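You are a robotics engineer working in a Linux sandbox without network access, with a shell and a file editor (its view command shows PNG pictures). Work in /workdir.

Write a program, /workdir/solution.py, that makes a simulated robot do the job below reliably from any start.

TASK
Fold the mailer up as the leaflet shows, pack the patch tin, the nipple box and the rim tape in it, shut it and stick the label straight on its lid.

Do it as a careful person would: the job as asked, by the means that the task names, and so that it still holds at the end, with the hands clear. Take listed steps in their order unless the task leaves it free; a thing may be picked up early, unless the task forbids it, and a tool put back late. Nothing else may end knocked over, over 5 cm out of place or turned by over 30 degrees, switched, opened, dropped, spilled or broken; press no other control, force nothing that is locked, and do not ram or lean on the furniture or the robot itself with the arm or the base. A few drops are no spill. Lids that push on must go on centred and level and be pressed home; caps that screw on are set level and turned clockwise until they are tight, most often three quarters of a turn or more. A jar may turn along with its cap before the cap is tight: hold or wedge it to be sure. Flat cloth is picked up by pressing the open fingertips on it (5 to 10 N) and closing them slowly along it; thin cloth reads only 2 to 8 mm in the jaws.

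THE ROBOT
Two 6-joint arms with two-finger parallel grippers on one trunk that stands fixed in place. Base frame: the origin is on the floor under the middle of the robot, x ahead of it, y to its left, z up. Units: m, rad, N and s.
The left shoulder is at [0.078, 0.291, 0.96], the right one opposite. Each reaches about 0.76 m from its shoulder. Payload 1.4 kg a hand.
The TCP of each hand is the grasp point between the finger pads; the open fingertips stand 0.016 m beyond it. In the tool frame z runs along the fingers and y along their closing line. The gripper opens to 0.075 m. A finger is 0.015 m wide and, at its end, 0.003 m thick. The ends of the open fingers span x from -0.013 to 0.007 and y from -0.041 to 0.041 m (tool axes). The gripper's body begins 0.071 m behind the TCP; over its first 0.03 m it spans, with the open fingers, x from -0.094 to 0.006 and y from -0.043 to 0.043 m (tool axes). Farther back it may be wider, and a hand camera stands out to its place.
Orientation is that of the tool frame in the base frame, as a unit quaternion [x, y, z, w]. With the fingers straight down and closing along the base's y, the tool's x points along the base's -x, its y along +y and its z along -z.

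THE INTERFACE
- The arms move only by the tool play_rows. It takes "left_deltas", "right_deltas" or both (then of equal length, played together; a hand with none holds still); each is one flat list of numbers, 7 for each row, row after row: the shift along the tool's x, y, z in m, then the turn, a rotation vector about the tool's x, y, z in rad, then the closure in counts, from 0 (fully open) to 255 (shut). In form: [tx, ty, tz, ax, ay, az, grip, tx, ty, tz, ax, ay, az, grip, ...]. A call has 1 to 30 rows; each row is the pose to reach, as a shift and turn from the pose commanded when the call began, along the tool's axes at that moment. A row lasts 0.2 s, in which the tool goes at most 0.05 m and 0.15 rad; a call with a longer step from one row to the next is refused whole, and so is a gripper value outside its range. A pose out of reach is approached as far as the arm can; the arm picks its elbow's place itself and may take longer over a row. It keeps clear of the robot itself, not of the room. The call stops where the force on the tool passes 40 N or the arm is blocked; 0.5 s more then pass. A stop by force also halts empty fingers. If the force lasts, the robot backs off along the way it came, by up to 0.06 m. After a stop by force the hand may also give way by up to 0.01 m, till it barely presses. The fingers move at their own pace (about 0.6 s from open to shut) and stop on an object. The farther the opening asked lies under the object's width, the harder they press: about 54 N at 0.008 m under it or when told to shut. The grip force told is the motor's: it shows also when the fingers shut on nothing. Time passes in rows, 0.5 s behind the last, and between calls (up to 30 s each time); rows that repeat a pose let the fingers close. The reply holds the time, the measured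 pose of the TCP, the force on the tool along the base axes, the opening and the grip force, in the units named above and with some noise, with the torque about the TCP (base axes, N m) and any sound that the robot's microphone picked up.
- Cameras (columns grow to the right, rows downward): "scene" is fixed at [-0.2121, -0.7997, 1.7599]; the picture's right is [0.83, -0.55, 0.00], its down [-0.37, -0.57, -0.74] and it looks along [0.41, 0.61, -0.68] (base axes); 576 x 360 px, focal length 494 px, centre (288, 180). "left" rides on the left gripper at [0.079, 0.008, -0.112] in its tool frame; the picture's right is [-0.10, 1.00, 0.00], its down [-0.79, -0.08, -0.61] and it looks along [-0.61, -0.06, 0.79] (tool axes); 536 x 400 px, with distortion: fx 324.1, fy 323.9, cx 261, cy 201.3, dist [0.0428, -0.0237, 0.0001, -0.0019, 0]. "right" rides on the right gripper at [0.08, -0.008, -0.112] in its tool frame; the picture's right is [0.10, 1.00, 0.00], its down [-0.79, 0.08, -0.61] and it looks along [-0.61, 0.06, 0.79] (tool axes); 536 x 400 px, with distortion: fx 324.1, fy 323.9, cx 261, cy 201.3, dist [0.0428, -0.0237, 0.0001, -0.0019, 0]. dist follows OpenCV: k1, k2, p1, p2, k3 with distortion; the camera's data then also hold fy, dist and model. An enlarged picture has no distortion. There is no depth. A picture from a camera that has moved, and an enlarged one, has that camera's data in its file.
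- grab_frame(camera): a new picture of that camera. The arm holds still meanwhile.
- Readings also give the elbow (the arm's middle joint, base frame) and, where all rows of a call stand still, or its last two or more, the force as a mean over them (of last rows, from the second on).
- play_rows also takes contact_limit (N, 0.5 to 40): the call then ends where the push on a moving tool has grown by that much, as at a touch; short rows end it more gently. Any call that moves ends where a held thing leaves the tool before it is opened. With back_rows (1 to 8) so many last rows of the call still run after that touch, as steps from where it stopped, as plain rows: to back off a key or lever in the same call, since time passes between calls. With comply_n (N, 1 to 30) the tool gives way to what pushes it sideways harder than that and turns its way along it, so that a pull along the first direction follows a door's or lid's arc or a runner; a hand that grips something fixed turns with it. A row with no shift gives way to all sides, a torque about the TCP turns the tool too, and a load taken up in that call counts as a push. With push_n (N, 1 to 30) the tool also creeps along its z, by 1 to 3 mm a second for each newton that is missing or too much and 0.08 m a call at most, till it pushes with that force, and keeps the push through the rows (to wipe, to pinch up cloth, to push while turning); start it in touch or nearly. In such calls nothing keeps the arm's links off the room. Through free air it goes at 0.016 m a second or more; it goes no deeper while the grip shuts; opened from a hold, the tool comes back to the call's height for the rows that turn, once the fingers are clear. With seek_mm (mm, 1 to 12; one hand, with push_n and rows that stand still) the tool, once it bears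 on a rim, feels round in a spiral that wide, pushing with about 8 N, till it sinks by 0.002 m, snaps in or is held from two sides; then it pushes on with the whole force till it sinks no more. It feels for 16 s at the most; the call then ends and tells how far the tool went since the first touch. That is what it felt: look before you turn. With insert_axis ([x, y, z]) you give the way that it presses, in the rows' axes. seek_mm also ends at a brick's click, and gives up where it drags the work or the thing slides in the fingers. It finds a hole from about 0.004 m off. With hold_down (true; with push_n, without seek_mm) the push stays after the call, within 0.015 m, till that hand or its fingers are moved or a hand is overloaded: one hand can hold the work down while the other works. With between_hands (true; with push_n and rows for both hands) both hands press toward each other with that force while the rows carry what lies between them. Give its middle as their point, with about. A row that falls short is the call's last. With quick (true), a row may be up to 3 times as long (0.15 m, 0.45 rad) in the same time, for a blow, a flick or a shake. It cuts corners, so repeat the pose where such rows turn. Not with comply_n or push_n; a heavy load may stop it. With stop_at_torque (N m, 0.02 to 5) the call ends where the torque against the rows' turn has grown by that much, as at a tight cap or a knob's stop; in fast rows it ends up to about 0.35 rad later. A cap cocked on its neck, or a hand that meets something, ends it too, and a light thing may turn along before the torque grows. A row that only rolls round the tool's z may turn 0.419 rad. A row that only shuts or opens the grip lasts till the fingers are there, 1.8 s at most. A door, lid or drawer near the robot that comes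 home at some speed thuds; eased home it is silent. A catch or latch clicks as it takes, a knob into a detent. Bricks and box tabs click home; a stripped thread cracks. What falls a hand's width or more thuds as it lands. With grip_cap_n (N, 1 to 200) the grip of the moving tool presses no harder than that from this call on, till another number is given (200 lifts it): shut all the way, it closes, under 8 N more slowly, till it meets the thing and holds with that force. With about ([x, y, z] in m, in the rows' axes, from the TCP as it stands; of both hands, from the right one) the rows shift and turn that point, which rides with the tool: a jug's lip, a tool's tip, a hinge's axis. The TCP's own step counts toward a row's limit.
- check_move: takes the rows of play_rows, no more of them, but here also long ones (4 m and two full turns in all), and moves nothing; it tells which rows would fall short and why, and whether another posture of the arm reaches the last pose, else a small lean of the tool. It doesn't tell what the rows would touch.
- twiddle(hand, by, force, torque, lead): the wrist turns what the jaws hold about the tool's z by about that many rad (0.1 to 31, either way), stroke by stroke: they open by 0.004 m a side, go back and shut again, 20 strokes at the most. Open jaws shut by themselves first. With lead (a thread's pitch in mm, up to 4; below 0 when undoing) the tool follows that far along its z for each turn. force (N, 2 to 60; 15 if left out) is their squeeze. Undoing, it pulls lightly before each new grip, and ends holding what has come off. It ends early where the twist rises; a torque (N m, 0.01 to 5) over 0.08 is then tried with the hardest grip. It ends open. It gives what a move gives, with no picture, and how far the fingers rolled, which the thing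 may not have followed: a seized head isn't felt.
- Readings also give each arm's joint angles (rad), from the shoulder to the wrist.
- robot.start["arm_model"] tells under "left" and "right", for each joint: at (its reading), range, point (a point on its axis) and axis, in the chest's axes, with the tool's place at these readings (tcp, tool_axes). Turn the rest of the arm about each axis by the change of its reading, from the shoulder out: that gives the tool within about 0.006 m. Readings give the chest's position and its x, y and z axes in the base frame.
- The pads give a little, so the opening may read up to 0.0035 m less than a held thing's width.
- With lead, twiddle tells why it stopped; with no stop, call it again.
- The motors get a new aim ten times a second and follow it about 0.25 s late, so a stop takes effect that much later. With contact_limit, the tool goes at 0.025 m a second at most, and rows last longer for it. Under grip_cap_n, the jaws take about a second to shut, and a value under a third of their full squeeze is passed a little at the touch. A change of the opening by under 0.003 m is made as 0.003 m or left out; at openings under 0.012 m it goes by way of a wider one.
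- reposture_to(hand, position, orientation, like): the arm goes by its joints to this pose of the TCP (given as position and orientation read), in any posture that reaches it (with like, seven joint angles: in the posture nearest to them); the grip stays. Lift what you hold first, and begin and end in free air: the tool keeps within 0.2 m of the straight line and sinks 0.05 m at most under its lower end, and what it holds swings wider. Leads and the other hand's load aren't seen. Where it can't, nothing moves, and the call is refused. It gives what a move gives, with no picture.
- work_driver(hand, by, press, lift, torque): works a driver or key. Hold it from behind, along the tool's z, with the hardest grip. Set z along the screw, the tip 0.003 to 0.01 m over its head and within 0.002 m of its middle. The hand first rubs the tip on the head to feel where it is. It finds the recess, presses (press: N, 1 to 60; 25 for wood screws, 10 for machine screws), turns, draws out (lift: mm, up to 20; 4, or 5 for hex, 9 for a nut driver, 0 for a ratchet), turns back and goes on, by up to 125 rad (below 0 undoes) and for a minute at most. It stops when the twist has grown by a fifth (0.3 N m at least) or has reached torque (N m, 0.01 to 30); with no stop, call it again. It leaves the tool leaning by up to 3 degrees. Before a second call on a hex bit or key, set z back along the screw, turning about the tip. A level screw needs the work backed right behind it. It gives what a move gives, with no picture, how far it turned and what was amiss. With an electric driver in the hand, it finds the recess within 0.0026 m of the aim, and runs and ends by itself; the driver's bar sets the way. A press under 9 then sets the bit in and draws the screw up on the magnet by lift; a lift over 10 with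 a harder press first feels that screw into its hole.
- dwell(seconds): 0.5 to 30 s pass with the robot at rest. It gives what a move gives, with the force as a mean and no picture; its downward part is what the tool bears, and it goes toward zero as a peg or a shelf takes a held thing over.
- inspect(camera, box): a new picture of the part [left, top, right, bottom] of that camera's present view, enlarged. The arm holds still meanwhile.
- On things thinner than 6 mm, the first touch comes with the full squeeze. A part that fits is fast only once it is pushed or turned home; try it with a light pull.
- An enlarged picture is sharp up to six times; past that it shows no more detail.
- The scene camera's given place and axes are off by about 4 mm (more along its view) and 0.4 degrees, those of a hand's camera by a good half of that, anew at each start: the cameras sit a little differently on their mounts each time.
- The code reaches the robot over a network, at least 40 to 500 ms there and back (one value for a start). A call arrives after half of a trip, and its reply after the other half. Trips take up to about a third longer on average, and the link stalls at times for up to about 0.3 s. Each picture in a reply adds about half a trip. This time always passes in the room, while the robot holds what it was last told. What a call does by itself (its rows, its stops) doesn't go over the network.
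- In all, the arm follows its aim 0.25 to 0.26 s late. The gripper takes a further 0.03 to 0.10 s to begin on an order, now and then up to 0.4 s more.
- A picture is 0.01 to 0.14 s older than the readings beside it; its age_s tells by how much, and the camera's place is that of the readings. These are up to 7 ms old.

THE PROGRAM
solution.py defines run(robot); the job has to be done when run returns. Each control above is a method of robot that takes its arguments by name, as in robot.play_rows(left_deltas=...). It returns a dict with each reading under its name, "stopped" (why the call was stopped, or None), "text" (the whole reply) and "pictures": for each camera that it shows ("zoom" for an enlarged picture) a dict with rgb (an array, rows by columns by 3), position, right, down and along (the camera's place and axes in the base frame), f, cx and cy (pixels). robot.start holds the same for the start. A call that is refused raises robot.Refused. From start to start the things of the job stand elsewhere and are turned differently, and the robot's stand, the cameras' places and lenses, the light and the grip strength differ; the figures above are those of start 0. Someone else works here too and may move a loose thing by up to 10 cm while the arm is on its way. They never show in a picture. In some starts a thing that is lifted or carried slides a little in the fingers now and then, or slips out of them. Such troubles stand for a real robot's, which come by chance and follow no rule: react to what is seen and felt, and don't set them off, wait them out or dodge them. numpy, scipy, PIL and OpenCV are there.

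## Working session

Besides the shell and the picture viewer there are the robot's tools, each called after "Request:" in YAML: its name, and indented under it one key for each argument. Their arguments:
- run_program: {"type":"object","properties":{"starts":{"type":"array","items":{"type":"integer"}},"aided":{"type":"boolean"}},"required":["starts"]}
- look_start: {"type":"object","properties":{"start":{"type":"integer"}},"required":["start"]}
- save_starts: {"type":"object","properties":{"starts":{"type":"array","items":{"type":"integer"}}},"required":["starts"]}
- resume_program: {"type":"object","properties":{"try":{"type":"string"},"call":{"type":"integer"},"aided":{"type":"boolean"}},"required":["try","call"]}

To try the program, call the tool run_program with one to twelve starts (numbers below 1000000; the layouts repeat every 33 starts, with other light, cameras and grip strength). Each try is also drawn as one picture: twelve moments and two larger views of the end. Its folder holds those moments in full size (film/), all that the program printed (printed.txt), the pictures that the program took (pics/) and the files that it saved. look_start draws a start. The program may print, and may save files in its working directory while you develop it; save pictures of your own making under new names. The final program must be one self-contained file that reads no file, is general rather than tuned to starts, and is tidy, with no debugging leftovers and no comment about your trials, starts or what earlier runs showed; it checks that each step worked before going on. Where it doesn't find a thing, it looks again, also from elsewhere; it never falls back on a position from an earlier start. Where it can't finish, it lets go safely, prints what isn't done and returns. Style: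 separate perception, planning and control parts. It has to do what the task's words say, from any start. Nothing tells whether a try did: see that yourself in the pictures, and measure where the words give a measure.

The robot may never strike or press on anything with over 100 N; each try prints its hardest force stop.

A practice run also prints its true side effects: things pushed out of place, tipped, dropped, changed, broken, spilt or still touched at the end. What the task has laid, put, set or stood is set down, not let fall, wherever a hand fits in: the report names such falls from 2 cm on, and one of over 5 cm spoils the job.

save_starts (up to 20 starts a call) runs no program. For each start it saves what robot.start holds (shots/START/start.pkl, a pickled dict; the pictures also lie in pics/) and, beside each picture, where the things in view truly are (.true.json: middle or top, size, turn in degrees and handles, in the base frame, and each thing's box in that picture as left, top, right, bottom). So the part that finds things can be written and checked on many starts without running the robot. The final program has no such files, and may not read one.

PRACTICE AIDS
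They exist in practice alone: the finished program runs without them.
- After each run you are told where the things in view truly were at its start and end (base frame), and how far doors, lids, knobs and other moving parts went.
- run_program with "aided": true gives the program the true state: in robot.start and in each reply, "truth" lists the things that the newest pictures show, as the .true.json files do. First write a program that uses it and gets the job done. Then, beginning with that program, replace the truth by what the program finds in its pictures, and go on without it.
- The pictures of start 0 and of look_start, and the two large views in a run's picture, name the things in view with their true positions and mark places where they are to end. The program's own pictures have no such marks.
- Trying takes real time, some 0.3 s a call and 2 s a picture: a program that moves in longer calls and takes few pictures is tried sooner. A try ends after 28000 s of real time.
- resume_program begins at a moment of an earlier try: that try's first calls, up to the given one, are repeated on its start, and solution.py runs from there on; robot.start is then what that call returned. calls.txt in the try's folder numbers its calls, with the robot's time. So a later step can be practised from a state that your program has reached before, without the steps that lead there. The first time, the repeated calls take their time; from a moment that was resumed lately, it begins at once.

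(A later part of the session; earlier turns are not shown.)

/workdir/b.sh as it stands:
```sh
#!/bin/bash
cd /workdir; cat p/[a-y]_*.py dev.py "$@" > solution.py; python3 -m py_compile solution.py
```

View /workdir/v/a.png

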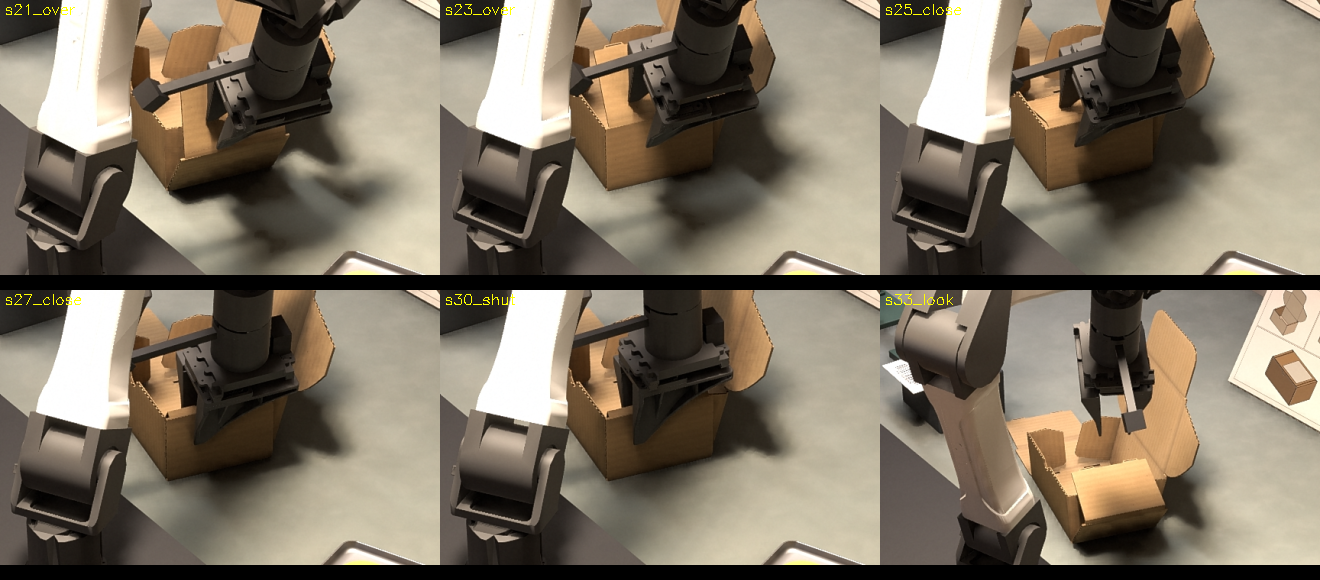

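```bash
cd /workdir && wc -l p/*.py dev.py x/*.py b.sh && cat p/a_geo.py p/b_arm.py p/c_model.py
```

```text
   164 p/a_geo.py
   151 p/b_arm.py
   105 p/c_model.py
   146 p/d_space.py
   107 p/e_rig.py
   325 p/f_see.py
    44 p/g_eyes.py
    57 p/h_plan.py
   393 p/i_strokes.py
    74 p/j_job.py
   155 p/k_fold.py
    39 p/l_steps.py
   118 dev.py
     8 x/cal.py
     9 x/f1.py
    20 x/f2.py
    29 x/f3.py
    29 x/f4.py
    11 x/f5.py
     7 x/g1.py
    29 x/g2.py
    30 x/g3.py
    24 x/h1.py
     5 x/h2.py
     6 x/h3.py
    18 x/k1.py
     2 b.sh
  2105 total
"""Folds a mailer, packs three spares in it, shuts it and labels it.

Parts: geometry, models (arm, mailer, free space), control, perception, planning, and the job itself.
Lengths are in metres; fold angles are in degrees, all other angles in radians.
"""
import contextlib
import itertools
from functools import partial

import cv2
import numpy as np
from scipy.spatial.transform import Rotation

MM = 0.001
EX, EY, EZ = np.eye(3)


class Trouble(Exception):
    """A step did not work out."""


# ---------------------------------------------------------------- geometry (all of it takes arrays of things)

def vec(*parts):
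    return np.stack(np.broadcast_arrays(*parts), -1).astype(float)


def dot(a, b):
    return np.sum(a * b, -1)


def norm(a):
    return np.linalg.norm(a, axis=-1)


def unit(a):
    return np.asarray(a, float) / (norm(a)[..., None] + 1e-12)


def sind(degrees):
    return np.sin(np.radians(degrees))


def cosd(degrees):
    return np.cos(np.radians(degrees))


def rot(turn):
    turn = np.asarray(turn, float)
    return Rotation.from_rotvec(turn.reshape(-1, 3)).as_matrix().reshape(turn.shape[:-1] + (3, 3))


def rotvec(R):
    return Rotation.from_matrix(R.reshape(-1, 3, 3)).as_rotvec().reshape(R.shape[:-2] + (3,))


def pose(position=(0, 0, 0), R=np.eye(3)):
    position = np.asarray(position, float)
    T = np.zeros(np.broadcast_shapes(position.shape[:-1], R.shape[:-2]) + (4, 4))
    T[..., :3, :3], T[..., :3, 3], T[..., 3, 3] = R, position, 1
    return T


def shift(x=0.0, y=0.0, z=0.0):
    return pose(vec(x, y, z))


def turn(axis, degrees):
    return pose(R=rot(np.radians(degrees)[..., None] * axis))


def inv(T):
    R = np.swapaxes(T[..., :3, :3], -1, -2)
    return pose(-(R @ T[..., :3, 3:])[..., 0], R)


def place(T, point):
    """One point for each pose."""
    return (T[..., :3, :3] @ np.asarray(point, float)[..., None])[..., 0] + T[..., :3, 3]


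def apply(T, points):
    """A list of points for each pose."""
    return points @ np.swapaxes(T[..., :3, :3], -1, -2) + T[..., None, :3, 3]


def twist(x):
    return pose(x[..., :3], rot(x[..., 3:]))


def untwist(T):
    return np.concatenate([T[..., :3, 3], rotvec(T[..., :3, :3])], -1)


def axes(z, toward):
    """The orientation with this z whose x leans toward the given direction."""
    z = unit(z)
    x = unit(toward - z * dot(np.asarray(toward, float), z)[..., None])
    z = np.broadcast_to(z, x.shape)
    return np.stack([x, np.cross(z, x), z], -1)


def heading(T):
    return np.degrees(np.arctan2(T[..., 1, 0], T[..., 0, 0]))


def wrap(degrees, period=360):
    return (degrees + period / 2) % period - period / 2


def gap(A, B):
    """Distance and angle between poses."""
    x = untwist(inv(A) @ B)
    return norm(x[..., :3]), norm(x[..., 3:])


def blend(A, B, share):
    return A @ twist(np.asarray(share, float)[..., None] * untwist(inv(A) @ B))


def grid(*ranges):
    """All combinations of the values, as one array for each range."""
    return np.array(list(itertools.product(*ranges)), float).reshape(-1, len(ranges)).T


def rim_points(polygon, step):
    """Points along a closed polygon's sides, and each side's direction."""
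    points, ways = [], []
    for a, b in zip(polygon, np.roll(polygon, -1, 0)):
        count = max(1, round(norm(b - a) / step))
        points += [a + (b - a) * (i + 0.5) / count for i in range(count)]
        ways += [unit(b - a)] * count
    return np.array(points), np.array(ways)


def inside(polygon, points):
    """Which of the plane points lie within the polygon."""
    result = np.zeros(points.shape[:-1], bool)
    x, y = points[..., 0], points[..., 1]
    for (ax, ay), (bx, by) in zip(polygon, np.roll(polygon, -1, 0)):
        if ay != by:
            result ^= ((ay > y) != (by > y)) & (x < ax + (y - ay) * (bx - ax) / (by - ay))
    return result


def block_points(T, size, step=0.015):
    """Points on the top and sides of a block that stands on the origin of T."""
    points = grid(*[np.linspace(-s / 2, s / 2, max(2, round(s / step) + 1)) for s in size]).T
    outer = (np.abs(points[:, :2]) > np.array(size[:2]) / 2 - 1e-6).any(1) | (points[:, 2] > size[2] / 2 - 1e-6)
    return apply(T, points[outer] + [0, 0, size[2] / 2])


def settle(misses, x, soft, rounds=3):
    """Least squares that heeds misses beyond `soft` less and less; gives the solution and its misses."""
    for _ in range(rounds):
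        miss = misses(x)
        J, step = np.stack([(misses(x + 1e-6 * e) - miss) / 1e-6 for e in np.eye(len(x))], 1), 0 * x
        weight = np.ones(len(miss))
        for _ in range(15):
            step = -np.linalg.solve((J.T * weight) @ J, J.T @ (weight * miss))
            weight = 1 / (1 + ((miss + J @ step) / soft) ** 2)
        x = x + step
    return x, misses(x)


# ---------------------------------------------------------------- model of the arms

JOINTS = [0, 1, 3, 4, 5, 6]
OPEN = 75 * MM
TIP = np.array([1, 0, 16]) * MM

# An arm's errors: joint zeros, camera mount (shift, turn), foot shift, foot tilt.
ERROR_MEAN = np.array([0, -6, 5, 7, 0, 0, 0.3, 0, 3.4, 2, 1, 0, 4, 0, -1.5, 0, -17]) / 1000
ERROR_MIRRORED = np.array([-2, 0, 0, 0, 2, 5, 0, 0, 0, 0, 0, 0, 0, 0.7, 0, 10, 0]) / 1000
ERROR_SPREAD = np.array([15, 12, 10, 35, 40, 40, 2.2, 2.2, 2.7, 4, 4, 4, 4, 3, 3, 5, 5]) / 1000
FLEX = np.array([1.0, 0.2, 13.5, 15, -10]) / 1000
MASSES = np.array([1.2, 0.9, 0.4, 0.4, 0.8])
BONE_RADII = np.array([40, 40, 44, 38, 36, 32]) * MM
STIFFNESS = np.array([250, 220, 95, 18, 13, 10])


class Linkage:
    """Closed-form kinematics. Angles: swing, lift, elbow, wrist pitch, wrist side, roll."""

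    def __init__(self, model, chest):
        points = apply(chest, np.array(model["point"])[JOINTS])
        ways = unit(np.array(model["axis"])[JOINTS] @ chest[:3, :3].T)
        u, _, vt = np.linalg.svd(np.array(model["tool_axes"]).T)
        tool = chest @ pose(model["tcp"], u @ vt)
        along = np.linalg.lstsq(np.stack([ways[4], -ways[5]], 1), points[5] - points[4], rcond=None)[0][0]
        wrist = points[4] + along * ways[4]
        self.wrist = place(inv(tool), wrist)
        self.foot = points[0]
        self.shoulder = np.array([norm((points[1] - points[0])[:2]), points[1][2]])
        self.links = norm(np.array([points[2] - points[1], points[3] - points[2], wrist - points[3]]))
        mirror = np.sign(ways[0][2])
        signs = np.array([mirror, 1, 1, 1, mirror, mirror])
        zeros = np.array([0, 0, 0.24, -0.24, np.pi / 2, 0])
        self.limits = np.sort((np.array(model["range"])[JOINTS] - zeros[:, None]) * signs[:, None], 1)

    @staticmethod
    def plane(swing):
        ahead = vec(np.cos(swing), np.sin(swing), 0)
        return ahead, np.cross(EZ, ahead), lambda a: np.sin(a)[..., None] * ahead + np.cos(a)[..., None] * EZ

    def forward(self, q):
        """The tool's pose; the places of shoulder, elbow, knuckle and wrist; the axes of the last five joints."""
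        ahead, left, along = self.plane(q[..., 0])
        pitches = np.cumsum(q[..., 1:4], -1)
        joints = [self.foot * [1, 1, 0] + self.shoulder[0] * ahead + self.shoulder[1] * EZ]
        for i in range(3):
            joints.append(joints[-1] + self.links[i] * along(pitches[..., i]))
        across = along(pitches[..., 2] + np.pi / 2)
        z = np.cos(q[..., 4:5]) * along(pitches[..., 2]) - np.sin(q[..., 4:5]) * left
        R = axes(z, np.cos(q[..., 5:]) * across + np.sin(q[..., 5:]) * np.cross(z, across))
        return pose(joints[3] - R @ self.wrist, R), np.stack(joints, -2), np.stack([left, left, left, across, z], -2)

    def bones(self, q):
        """Both ends of upper arm, elbow, forearm, knuckle, wrist motor and hand motor; BONE_RADII tells how thick they are."""
        T, joints, ways = self.forward(q)
        shoulder, elbow, knuckle, wrist = np.moveaxis(joints, -2, 0)
        line = unit(knuckle - elbow)
        corner = elbow + 0.014 * line + 0.058 * np.cross(line, ways[..., 0, :])
        return (np.stack([shoulder, elbow, corner, knuckle, wrist, wrist], -2),
                np.stack([elbow, corner, knuckle, wrist, wrist - 0.07 * ways[..., 3, :], wrist + 0.05 * T[..., :3, 2]], -2))

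    def inverse(self, T):
        """Angles for the poses; one that is too far gets an elbow angle below zero."""
        x, z, wrist = T[..., :3, 0], T[..., :3, 2], place(T, self.wrist)
        swing = np.arctan2(wrist[..., 1] - self.foot[1], wrist[..., 0] - self.foot[0])
        ahead, left, along = self.plane(swing)
        pitch = np.arctan2(dot(z, ahead), z[..., 2]) % (2 * np.pi)
        span = wrist - self.links[2] * along(pitch) - self.foot * [1, 1, 0] - self.shoulder[0] * ahead - self.shoulder[1] * EZ
        upper, lower = self.links[:2]
        cosine = (dot(span, span) - upper ** 2 - lower ** 2) / (2 * upper * lower)
        elbow = np.arccos(np.clip(cosine, -1, 1))
        lift = (np.arctan2(dot(span, ahead), span[..., 2]) + 1) % (2 * np.pi) - 1
        lift = lift - np.arctan2(lower * np.sin(elbow), upper + lower * np.cos(elbow))
        across = along(pitch + np.pi / 2)
        return vec(swing, lift, elbow - np.maximum(cosine - 1, 0), pitch - lift - elbow,
                   -np.arcsin(np.clip(dot(z, left), -1, 1)), np.arctan2(dot(np.cross(across, x), z), dot(across, x)))

    def room(self, q):
        """How far (rad) the postures stay from the limits and from a stretched elbow or a wrist turned square."""
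        room = np.minimum(q - self.limits[:, 0], self.limits[:, 1] - q)
        room[..., 2] = np.minimum(room[..., 2], (q[..., 2] - 0.25) / 2)
        room[..., 4] -= 0.15
        return room.min(-1)


class Arm:
    """One arm: what it was told, what it reads, and where its hand truly is."""

    def __init__(self, side, start):
        self.side = side
        self.sign = 1 if side == "left" else -1
        self.linkage = Linkage(start["arm_model"][side], pose(start["chest position"], np.array(start["chest axes"]).T))
        self.errors = self.usual_errors()
        self.mount = None
        self.read(start)
        self.aim_q = self.q
        self.opening = OPEN
        self.trail = []

    def usual_errors(self):
        return ERROR_MEAN + self.sign * ERROR_MIRRORED

    def read(self, reply):
        R = Rotation.from_quat(reply[self.side + "_orientation"]).as_matrix()
        self.q = self.linkage.inverse(pose(reply[self.side + "_position"], R))
        self.force = np.array(reply[self.side + "_wrist_force"])
        self.width = reply[self.side + "_grip_width"]
        self.squeeze = reply[self.side + "_grasp_force"]

    def bend(self, q, errors):
        """What the links' angles have beyond the motors' readings."""
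        T, joints, ways = self.linkage.forward(q)
        hand = place(T, self.linkage.wrist + [0.02, 0, 0.05])[..., None, :]
        centres = np.concatenate([(joints[..., :2, :] + joints[..., 1:3, :]) / 2, joints[..., 2:, :], hand], -2)
        moments = np.cumsum((centres * MASSES[:, None])[..., ::-1, :], -2)[..., ::-1, :]
        levers = moments - np.cumsum(MASSES[::-1])[::-1, None] * joints[..., [0, 1, 2, 3, 3], :]
        sag = FLEX * -9.81 * np.cross(ways, levers)[..., 2]
        return errors[:6] + np.concatenate([0 * sag[..., :1], sag], -1)

    def footing(self, errors):
        R, foot = rot([errors[15], errors[16], 0]), self.linkage.foot
        return pose(foot - R @ foot + errors[12:15], R)

    def true(self, q, errors=None):
        errors = self.errors if errors is None else errors
        return self.footing(errors) @ self.linkage.forward(q + self.bend(q, errors))[0]

    def camera(self, q, errors=None):
        errors = self.errors if errors is None else errors
        return self.true(q, errors) @ self.mount @ twist(errors[6:12])

    def solve(self, T):
        """Motor angles that put the hand truly at the poses."""
        links = self.linkage.inverse(inv(self.footing(self.errors)) @ T)
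        return links - self.bend(links, self.errors)

    def pushing(self, T, force, point=TIP):
        """The aims that make a point of the hand push with this force while it is held up at the poses."""
        q = self.solve(T)
        near = place(self.linkage.forward(q[..., None, :] + 1e-6 * np.eye(7, 6))[0], np.asarray(point)[..., None, :])
        return self.true(q + dot(near[..., :6, :] - near[..., 6:, :], np.asarray(force)[..., None, :]) / 1e-6 / STIFFNESS)

    @property
    def at(self):
        return self.true(self.q)

    @property
    def aim(self):
        return self.true(self.aim_q)


# ---------------------------------------------------------------- model of the mailer
# Its frame: x to its right, y to its back, z up, from the middle of the base panel.
# A panel's frame: x from its crease outward, y out of its inner face, z along the crease.

CARD = 3 * MM
SIDES = (1, -1)


class Panel:
    def __init__(self, parent, crease, outward, outline):
        self.parent = parent
        out = vec(*outward, 0)
        self.flat = pose(vec(*crease, 0) * MM, np.stack([out, EZ, np.cross(out, EZ)], 1))
        shape = apply(inv(self.flat), vec(*np.array(outline).T, 0) * MM)[:, [0, 2]]
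        self.shape = shape if cv2.contourArea(shape.astype(np.float32) * 1000, True) > 0 else shape[::-1]
        self.length, self.low, self.high = shape[:, 0].max(), shape[:, 1].min(), shape[:, 1].max()
        face = grid(np.arange(shape[:, 0].min() + 0.008, self.length, 0.012), np.arange(self.low + 0.008, self.high, 0.012)).T
        self.points = self.lift(np.vstack([rim_points(self.shape, 0.008)[0], face[inside(self.shape, face)]]))

    @staticmethod
    def lift(points, height=0.0):
        return vec(points[..., 0], height, points[..., 1])


def cut_blank():
    """The die line in mm. Panels at the sides are named with their side: 1 right, -1 left."""
    def whole(half):
        return half + [(-x, y) for x, y in half[::-1] if x]

    panels = {
        "base": Panel(None, (0, 0), (1, 0), whole([(88.2, -56.5), (88.2, 56.5)])),
        "front": Panel("base", (0, -56.5), (0, -1),
                       whole([(84.8, -56.5), (84.8, -129.2), (11, -129.2), (9.3, -123.4), (5.3, -119.5), (0, -118.2)])),
        "back": Panel("base", (0, 56.5), (0, 1), whole([(84.8, 56.5), (84.8, 129.2)])),
        "lid": Panel("back", (0, 129.2), (0, 1), whole([(76.6, 129.2), (76.6, 237.5)])),
        "flap": Panel("lid", (0, 237.5), (0, 1),
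                      whole([(71.9, 237.5), (71.9, 283), (70.5, 291), (65.4, 299), (58, 303.8), (50, 305.3)]))}
    ear = [(84.8, 60), (132, 60), (136, 64), (136, 111), (111, 125.2), (84.8, 127)]
    wing = [(76.6, 131.8), (87, 133.3), (94.2, 135.8), (107.5, 143), (117.5, 151.6), (129.2, 164.2), (139.5, 178.3),
            (139.5, 209.5), (76.6, 231.5)]
    strips = {"outer": [(88.2, 56.4), (93, 57.7), (161.3, 57.7)], "top": [(161.3, 53.5), (168, 53.3)],
              "inner": [(168, 53.3), (237, 50.5), (237, 41), (239.5, 38.5), (239.5, 21), (237, 18.5)]}
    for side in SIDES:
        for wall, end in (("front", -1), ("back", 1)):
            panels[wall + " ear", side] = Panel(wall, (84.8 * side, 88 * end), (side, 0), np.array(ear) * [side, end])
        panels["wing", side] = Panel("lid", (76.6 * side, 194), (side, 0), np.array(wing) * [side, 1])
        parent = "base"
        for name, half in strips.items():
            outline = np.array(half + [(x, -y) for x, y in half[::-1]]) * [side, 1]
            panels[name, side] = Panel(parent, (half[0][0] * side, 0), (side, 0), outline)
            parent = name, side
    return panels


PANELS = cut_blank()
CREASES = list(PANELS)[1:]
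SLOT = np.array([(78.6, 18.5), (78.6, 41), (83.4, 41), (83.4, 18.5)]) * MM
LINKS = {name: inv(PANELS[PANELS[name].parent].flat) @ PANELS[name].flat for name in CREASES}


class Mailer:
    """The mailer's pose and fold angles."""

    def __init__(self, T, angles=None):
        self.T = T
        self.angles = angles or dict.fromkeys(CREASES, 0.0)

    def __getitem__(self, name):
        return self.angles[name]

    def bent(self, changes, T=None):
        return Mailer(self.T if T is None else T, {**self.angles, **changes})

    def frames(self):
        frames = {"base": self.T @ PANELS["base"].flat}
        for name in CREASES:
            frames[name] = frames[PANELS[name].parent] @ LINKS[name] @ turn(EZ, self.angles[name])
        return frames

    def frame(self, name):
        if name == "base":
            return self.T @ PANELS["base"].flat
        return self.crease(name) @ turn(EZ, self.angles[name])

    def crease(self, name):
        """The panel's frame as if it were not folded."""
        return self.frame(PANELS[name].parent) @ LINKS[name]

    def points(self):
        return self.parted([])[1]

    def parted(self, names):
        """Points on these panels, and points on all others."""
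        points = {name: apply(frame, PANELS[name].points) for name, frame in self.frames().items()}
        return [np.vstack([np.zeros((0, 3))] + [P for name, P in points.items() if (name in names) == which]) for which in (True, False)]


def sprung(angle):
    """The angle to which a crease springs back from its deepest fold."""
    return max(0.0, 0.65 * angle - 9)


def kind(name):
    return name if isinstance(name, str) else name[0]
```

```bash
cd /workdir && cat p/d_space.py p/e_rig.py
```

```text
# ---------------------------------------------------------------- model of the free space

SHELF = np.array([0.145, 0.42, 0.85])


def stand_distance(P):
    """Clearance of points from the shelf that carries the arms, and from the mast on it."""
    beyond = vec(P[..., 0], np.abs(P[..., 1]), P[..., 2]) - SHELF
    return np.minimum(norm(beyond.clip(0)) + beyond.max(-1).clip(None, 0) - 0.019, norm(P[..., :2]) - 0.035)


def finger_distance(P, opening):
    """Rough signed distance of points in the tool frame from the fingers."""
    x, y, up = P[..., 0], np.abs(P[..., 1]) - opening / 2, 0.016 - P[..., 2]
    slant = np.minimum((-x - 0.0045 - up) * 0.71, (-x + 0.06 - 2.2 * up) * 0.41)
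    outer = y - 0.003 - np.maximum(0.17 * up, 0.33 * up - 0.0045)
    return np.maximum.reduce([-up, up - 0.08, x - 0.0065, -x - 0.094, slant, 0.04 * up - y, outer])


def body_distance(P, opening):
    """Rough signed distance of points in the tool frame from the gripper's body, its motor and the camera."""
    x, y, z = P[..., 0], np.abs(P[..., 1]), P[..., 2]
    plate = np.maximum.reduce([np.abs(x + 0.044) - 0.05, y - np.maximum(0.043, opening / 2 + 0.024), np.abs(z + 0.075) - 0.013])
    motor = np.maximum(np.hypot(x + 0.044, y) - 0.03, np.abs(z + 0.14) - 0.055)
    camera = np.maximum.reduce([np.abs(x - 0.042) - 0.057, y - 0.02, np.abs(z + 0.12) - 0.016])
    return np.minimum.reduce([plate, motor, camera])


def line_distance(P, a, b):
    """The least distance of the points from each line between a and b."""
    way = b - a
    length = dot(way, way)[..., None]
    ahead = way @ P.T - dot(way, a)[..., None]
    along = np.clip(ahead / length, 0, 1)
    squares = dot(P, P) - 2 * a @ P.T + dot(a, a)[..., None] + along * (along * length - 2 * ahead)
    return np.sqrt(squares.min(-1, initial=1.0).clip(0))


def hand_parts(opening):
    """Points on the hand's convex parts, in the tool frame: lower and upper fingers, plate, motor, camera."""
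    half = opening / 2 / MM
    wide = max(43, half + 24)
    levels = [grid(xs, np.add(ys, half), [z]).T for xs, ys, z in (((-4.5, 6.5), (0, 3), 16), ((-29, 6.5), (1, 8), -12),
                                                                 ((-56, -25, 6.5), (2, 17), -40), ((-93, -44, 6.5), (3, 22), -54))]
    fingers = [np.vstack(part) * [1, side, 1] for part in (levels[:3], levels[2:]) for side in SIDES]
    plate = grid((-94, -60, -27, 6.5), (-wide, -wide / 2, 0, wide / 2, wide), (-62, -88)).T
    angle, z = grid(np.arange(0, 360, 45), (-110, -135, -160, -190))
    camera = grid((-15, 25, 65, 99), (-20, 20), (-104, -136)).T
    return [part * MM for part in (*fingers, plate, vec(-44 + 30 * cosd(angle), 30 * sind(angle), z), camera)]


def arm_parts(arm, q, opening):
    """Points on the convex parts of a hand and its arm."""
    ball, T = unit(np.vstack([np.eye(3), -np.eye(3), grid(SIDES, SIDES, SIDES).T])), arm.true(q)
    parts = [apply(T, part) for part in hand_parts(opening)]
    for a, b, radius in zip(*arm.linkage.bones(q), BONE_RADII):
        spine = np.linspace(a, b, 2 + int(norm(b - a) / 0.035))
        parts += [np.vstack([c + radius * ball, d + radius * ball]) for c, d in zip(spine, spine[1:])]
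    return parts


def arm_points(arm, q, opening):
    return np.unique(np.vstack(arm_parts(arm, q, opening)), axis=0)


class Space:
    """Tells how much clearance postures have from the table, the robot and the things that stand about."""

    def __init__(self, table):
        self.table, self.front = table, 0.0
        self.things = {}

    def fixed(self, without=()):
        return np.vstack([np.zeros((0, 3))] + [points for name, points in self.things.items() if name not in without])

    def own_margin(self, arm, q, T, opening):
        """Clearance from the joints' limits, the table (but for the fingertips), the robot's stand and the upper arm."""
        local = np.vstack(hand_parts(opening))
        hand = apply(T, local)
        starts, ends = arm.linkage.bones(q)
        joints, shoulder, upper = ends[..., 2:, :], starts[..., :1, :], ends[..., :1, :] - starts[..., :1, :]
        along = (dot(hand - shoulder, upper) / dot(upper, upper)).clip(-0.2, 1)
        low = hand[..., 2] - self.table + np.interp(local[:, 2], [-0.04, -0.012, 0.016], [0, 0.01, 1])
        hand_room = np.minimum.reduce([low, stand_distance(hand), norm(hand - shoulder - along[..., None] * upper) - 0.056])
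        joint_room = np.minimum(joints[..., 2] - self.table, stand_distance(joints)) - BONE_RADII[2:]
        return np.minimum.reduce([arm.linkage.room(q) * 0.12, hand_room.min(-1), joint_room.min(-1)])

    @staticmethod
    def hand_margin(T, opening, points, fingers=True):
        """Clearance of the hand from the points."""
        if not len(points):
            return np.full(T.shape[:-2], 1.0)
        local = apply(inv(T).astype(np.float32), points.astype(np.float32))
        distance = body_distance(local, opening)
        return (np.minimum(distance, finger_distance(local, opening)) if fingers else distance).min(-1)

    def arm_margin(self, arm, q, T, opening, points, fingers=True):
        """Clearance of the hand and the arm from the points."""
        bones = line_distance(points, *arm.linkage.bones(q)) - BONE_RADII
        return np.minimum(self.hand_margin(T, opening, points, fingers), bones.min(-1))

    def margin(self, arm, T, opening, points, touched=None, other=None, q=None, spare=0.0):
        """The least of all clearances for each pose. The fingers may meet the points in `touched`;
        `other` are points on the other arm. The robot's own limits count as so much roomier as `spare` says."""
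        shape = T.shape[:-2]
        T = T.reshape(-1, 4, 4)
        q = arm.solve(T) if q is None else q.reshape(-1, 6)
        result = self.own_margin(arm, q, T, opening) + spare
        for group, fingers, kept in ((other, True, 0.018 - spare), (points, True, 0.0), (touched, False, 0.0)):
            alive = np.flatnonzero(result > -0.004)
            for i in (np.array_split(alive, len(alive) // 200 + 1) if group is not None and len(alive) else ()):
                result[i] = np.minimum(result[i], self.arm_margin(arm, q[i], T[i], opening, group, fingers) - kept)
        return result.reshape(shape)

    def route(self, arm, goal, opening, points, other):
        """Legs from the arm's aim to the goal posture: out of the narrows, through free air, and into the narrows."""
        def margin(q):
            T = arm.true(q)
            return np.minimum(self.margin(arm, T, opening, points, other=other, q=q, spare=0.012), place(T, TIP)[..., 2] - self.table)

        def stand_off(q):
            if margin(q) > 0.028:
                return q
            ways = unit(grid(*[(-1, -0.4, 0, 0.4, 1)] * 2, (0, 0.4, 1)).T)
            tracks = arm.solve(pose(ways[:, None] * np.linspace(0.01, 0.07, 7)[:, None]) @ arm.true(q))
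            room = margin(tracks).clip(None, 0.028)
            best = np.argmax(room.sum(1) + 3 * room.min(1) + 2 * room[:, -1])
            return tracks[best, room[best].argmax()]

        def clear(wanted, *stations):
            return margin(np.vstack([np.linspace(a, b, 2 + int(np.abs(b - a).max() / 0.05)) for a, b in zip(stations, stations[1:])])).min() > wanted

        start, end, random = stand_off(arm.aim_q), stand_off(goal), np.random.default_rng(0)
        for wanted in np.minimum((0.022, 0.012), margin(np.array([start, end])).min() - 0.003):
            if clear(wanted, start, end):
                return [start], [end], [goal]
            for count, shares in ((150, (0.5,)), (400, (0.1, 0.9))):
                scale = np.linspace(0.25, 1.5, count)[:, None, None]
                stray = scale * (random.normal(size=(count, len(shares), 6)) * [0.06, 0.06, 0.04, 0.25, 0.25, 0.25] + [0, 0, 0.08, 0, 0, 0])
                middle = arm.true(start + np.array(shares)[:, None] * (end - start))
                q = arm.solve(pose(middle[..., :3, 3] + stray[..., :3], rot(stray[..., 3:]) @ middle[..., :3, :3]))
                for stations in q[margin(q).min(1) > wanted][:40]:
                    if clear(wanted, start, *stations, end):
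                        return [start], [*stations, end], [goal]
        raise Trouble(f"the {arm.side} hand finds no free way to {np.round(arm.true(goal)[:3, 3], 3)}")

# ---------------------------------------------------------------- control

ROW = 0.2


class Stopped(Trouble):
    """A move ended early, against something."""


class Rig:
    """Moves both arms along paths of true hand poses."""

    def __init__(self, robot):
        self.robot = robot
        self.left, self.right = self.arms = [Arm(side, robot.start) for side in ("left", "right")]
        self.heard = ""

    def other(self, arm):
        return self.right if arm is self.left else self.left

    def take(self, reply):
        for arm in self.arms:
            arm.read(reply)
        self.heard = reply["text"]
        return reply["stopped"] or ("out of reach" if "short by" in reply["text"] else None)

    @staticmethod
    def paced(arm, stations, speed, spin):
        """Rows of motor angles from the first station through the others, at an even pace."""
        q = np.vstack(stations)
        q = np.vstack([np.linspace(a, b, 1 + int(np.abs(b - a).max() / 0.04), endpoint=False) for a, b in zip(q, q[1:])] + [q[-1]])
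        T = arm.linkage.forward(q)[0]
        distance, angle = gap(T[:-1], T[1:])
        cost = np.maximum.reduce([distance / speed, angle / spin, np.abs(np.diff(q, axis=0)).max(1) / 0.9, 0 * angle + 1e-6])
        clock = np.r_[0, np.cumsum(cost)]
        ticks = np.linspace(0, clock[-1], 1 + int(np.ceil(clock[-1] / ROW)))[1:]
        return np.stack([np.interp(ticks, clock, joint) for joint in q.T], 1)

    def play(self, tracks, openings=None, **options):
        """Plays rows of motor angles for one arm or both; tells whether that ended at a touch that was looked for."""
        count = max(len(track) for track in tracks.values())
        for first in range(0, count, 30):
            rows, index = {}, np.arange(first, min(count, first + 30))
            for arm, track in tracks.items():
                q = np.asarray(track)[np.minimum(index, len(track) - 1)]
                opening = np.atleast_1d((openings or {}).get(arm, arm.opening))
                opening = np.clip(opening[np.minimum(index, len(opening) - 1)], 0, OPEN)
                steps = untwist(inv(arm.linkage.forward(arm.aim_q)[0]) @ arm.linkage.forward(q)[0])
                rows[arm.side + "_deltas"] = np.c_[steps, 255 * (1 - opening / OPEN)].ravel().tolist()
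                arm.aim_q, arm.opening = q[-1], float(opening[-1])
                arm.trail += list(q)
            stopped = self.take(self.robot.play_rows(**rows, **options))
            if stopped:
                for arm in tracks:
                    arm.aim_q = arm.q
                    del arm.trail[len(arm.trail) - len(index) + np.abs(np.array(arm.trail[-len(index):]) - arm.q).max(1).argmin():]
                if "contact_limit" in options:
                    return True
                raise Stopped(stopped)
        return False

    def rows(self, arm, stations, speed=0.08, spin=0.6):
        """Rows that take the hand along straight lines through the poses."""
        T = np.concatenate([arm.aim[None], np.reshape(stations, (-1, 4, 4))])
        distance, angle = gap(T[:-1], T[1:])
        counts = 1 + np.maximum(distance / 0.015, angle / 0.08).astype(int)
        q = arm.solve(np.concatenate([blend(a, b, np.arange(1, n + 1) / n) for a, b, n in zip(T, T[1:], counts)]))
        if arm.linkage.room(q[-1]) < -0.1 or arm.linkage.room(q).min() < -0.15:
            raise Trouble(f"the {arm.side} hand cannot reach {np.round(T[-1, :3, 3], 3)}")
        return self.paced(arm, [arm.aim_q, q], speed, spin)

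    def move(self, arm, *stations, speed=0.08, spin=0.6, opening=None, **options):
        rows = self.rows(arm, np.concatenate([np.reshape(T, (-1, 4, 4)) for T in stations]), speed, spin)
        return self.play({arm: rows}, None if opening is None else {arm: opening}, **options)

    def trim(self, arm, T, within=0.001):
        """Makes up for what the soft joints leave between the hand and the pose; gives that allowance."""
        for _ in range(3):
            miss = arm.solve(T) - arm.q
            if norm(place(arm.at, TIP) - place(T, TIP)) < within and gap(arm.at, T)[1] < 0.02:
                break
            self.play({arm: [arm.aim_q + 0.8 * miss]})
        return arm.aim @ inv(T)

    def swing(self, arm, legs, opening=None):
        """Goes by the joints along a route's legs, fast only on the middle one; the fingers move on that one too."""
        rows, openings, arm.trail = [arm.aim_q], [], [arm.aim_q]
        for leg, speed, width in zip(legs, (0.06, 0.2, 0.05), (None, opening, opening)):
            if np.abs(np.array(leg) - rows[-1]).max() > 1e-6 or leg is legs[1]:
                rows += list(self.paced(arm, [rows[-1], *leg], speed, 0.68))
                openings += [arm.opening if width is None else width] * (len(rows) - 1 - len(openings))
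        self.play({arm: rows[1:]}, {arm: openings})

    def retreat(self, arm, length=0.06):
        """Goes back by so much along the way that the hand came."""
        if arm.trail:
            way = np.array(arm.trail[::-1])
            far = np.flatnonzero(gap(arm.true(way), arm.at)[0] > length)
            self.play({arm: self.paced(arm, [arm.aim_q, way[:far[0] + 1 if len(far) else None]], 0.06, 0.5)})

    def grip(self, arm, opening, **options):
        return self.play({arm: [arm.aim_q]}, {arm: opening}, **options)

    def wait(self, seconds):
        self.take(self.robot.dwell(seconds=seconds))
```

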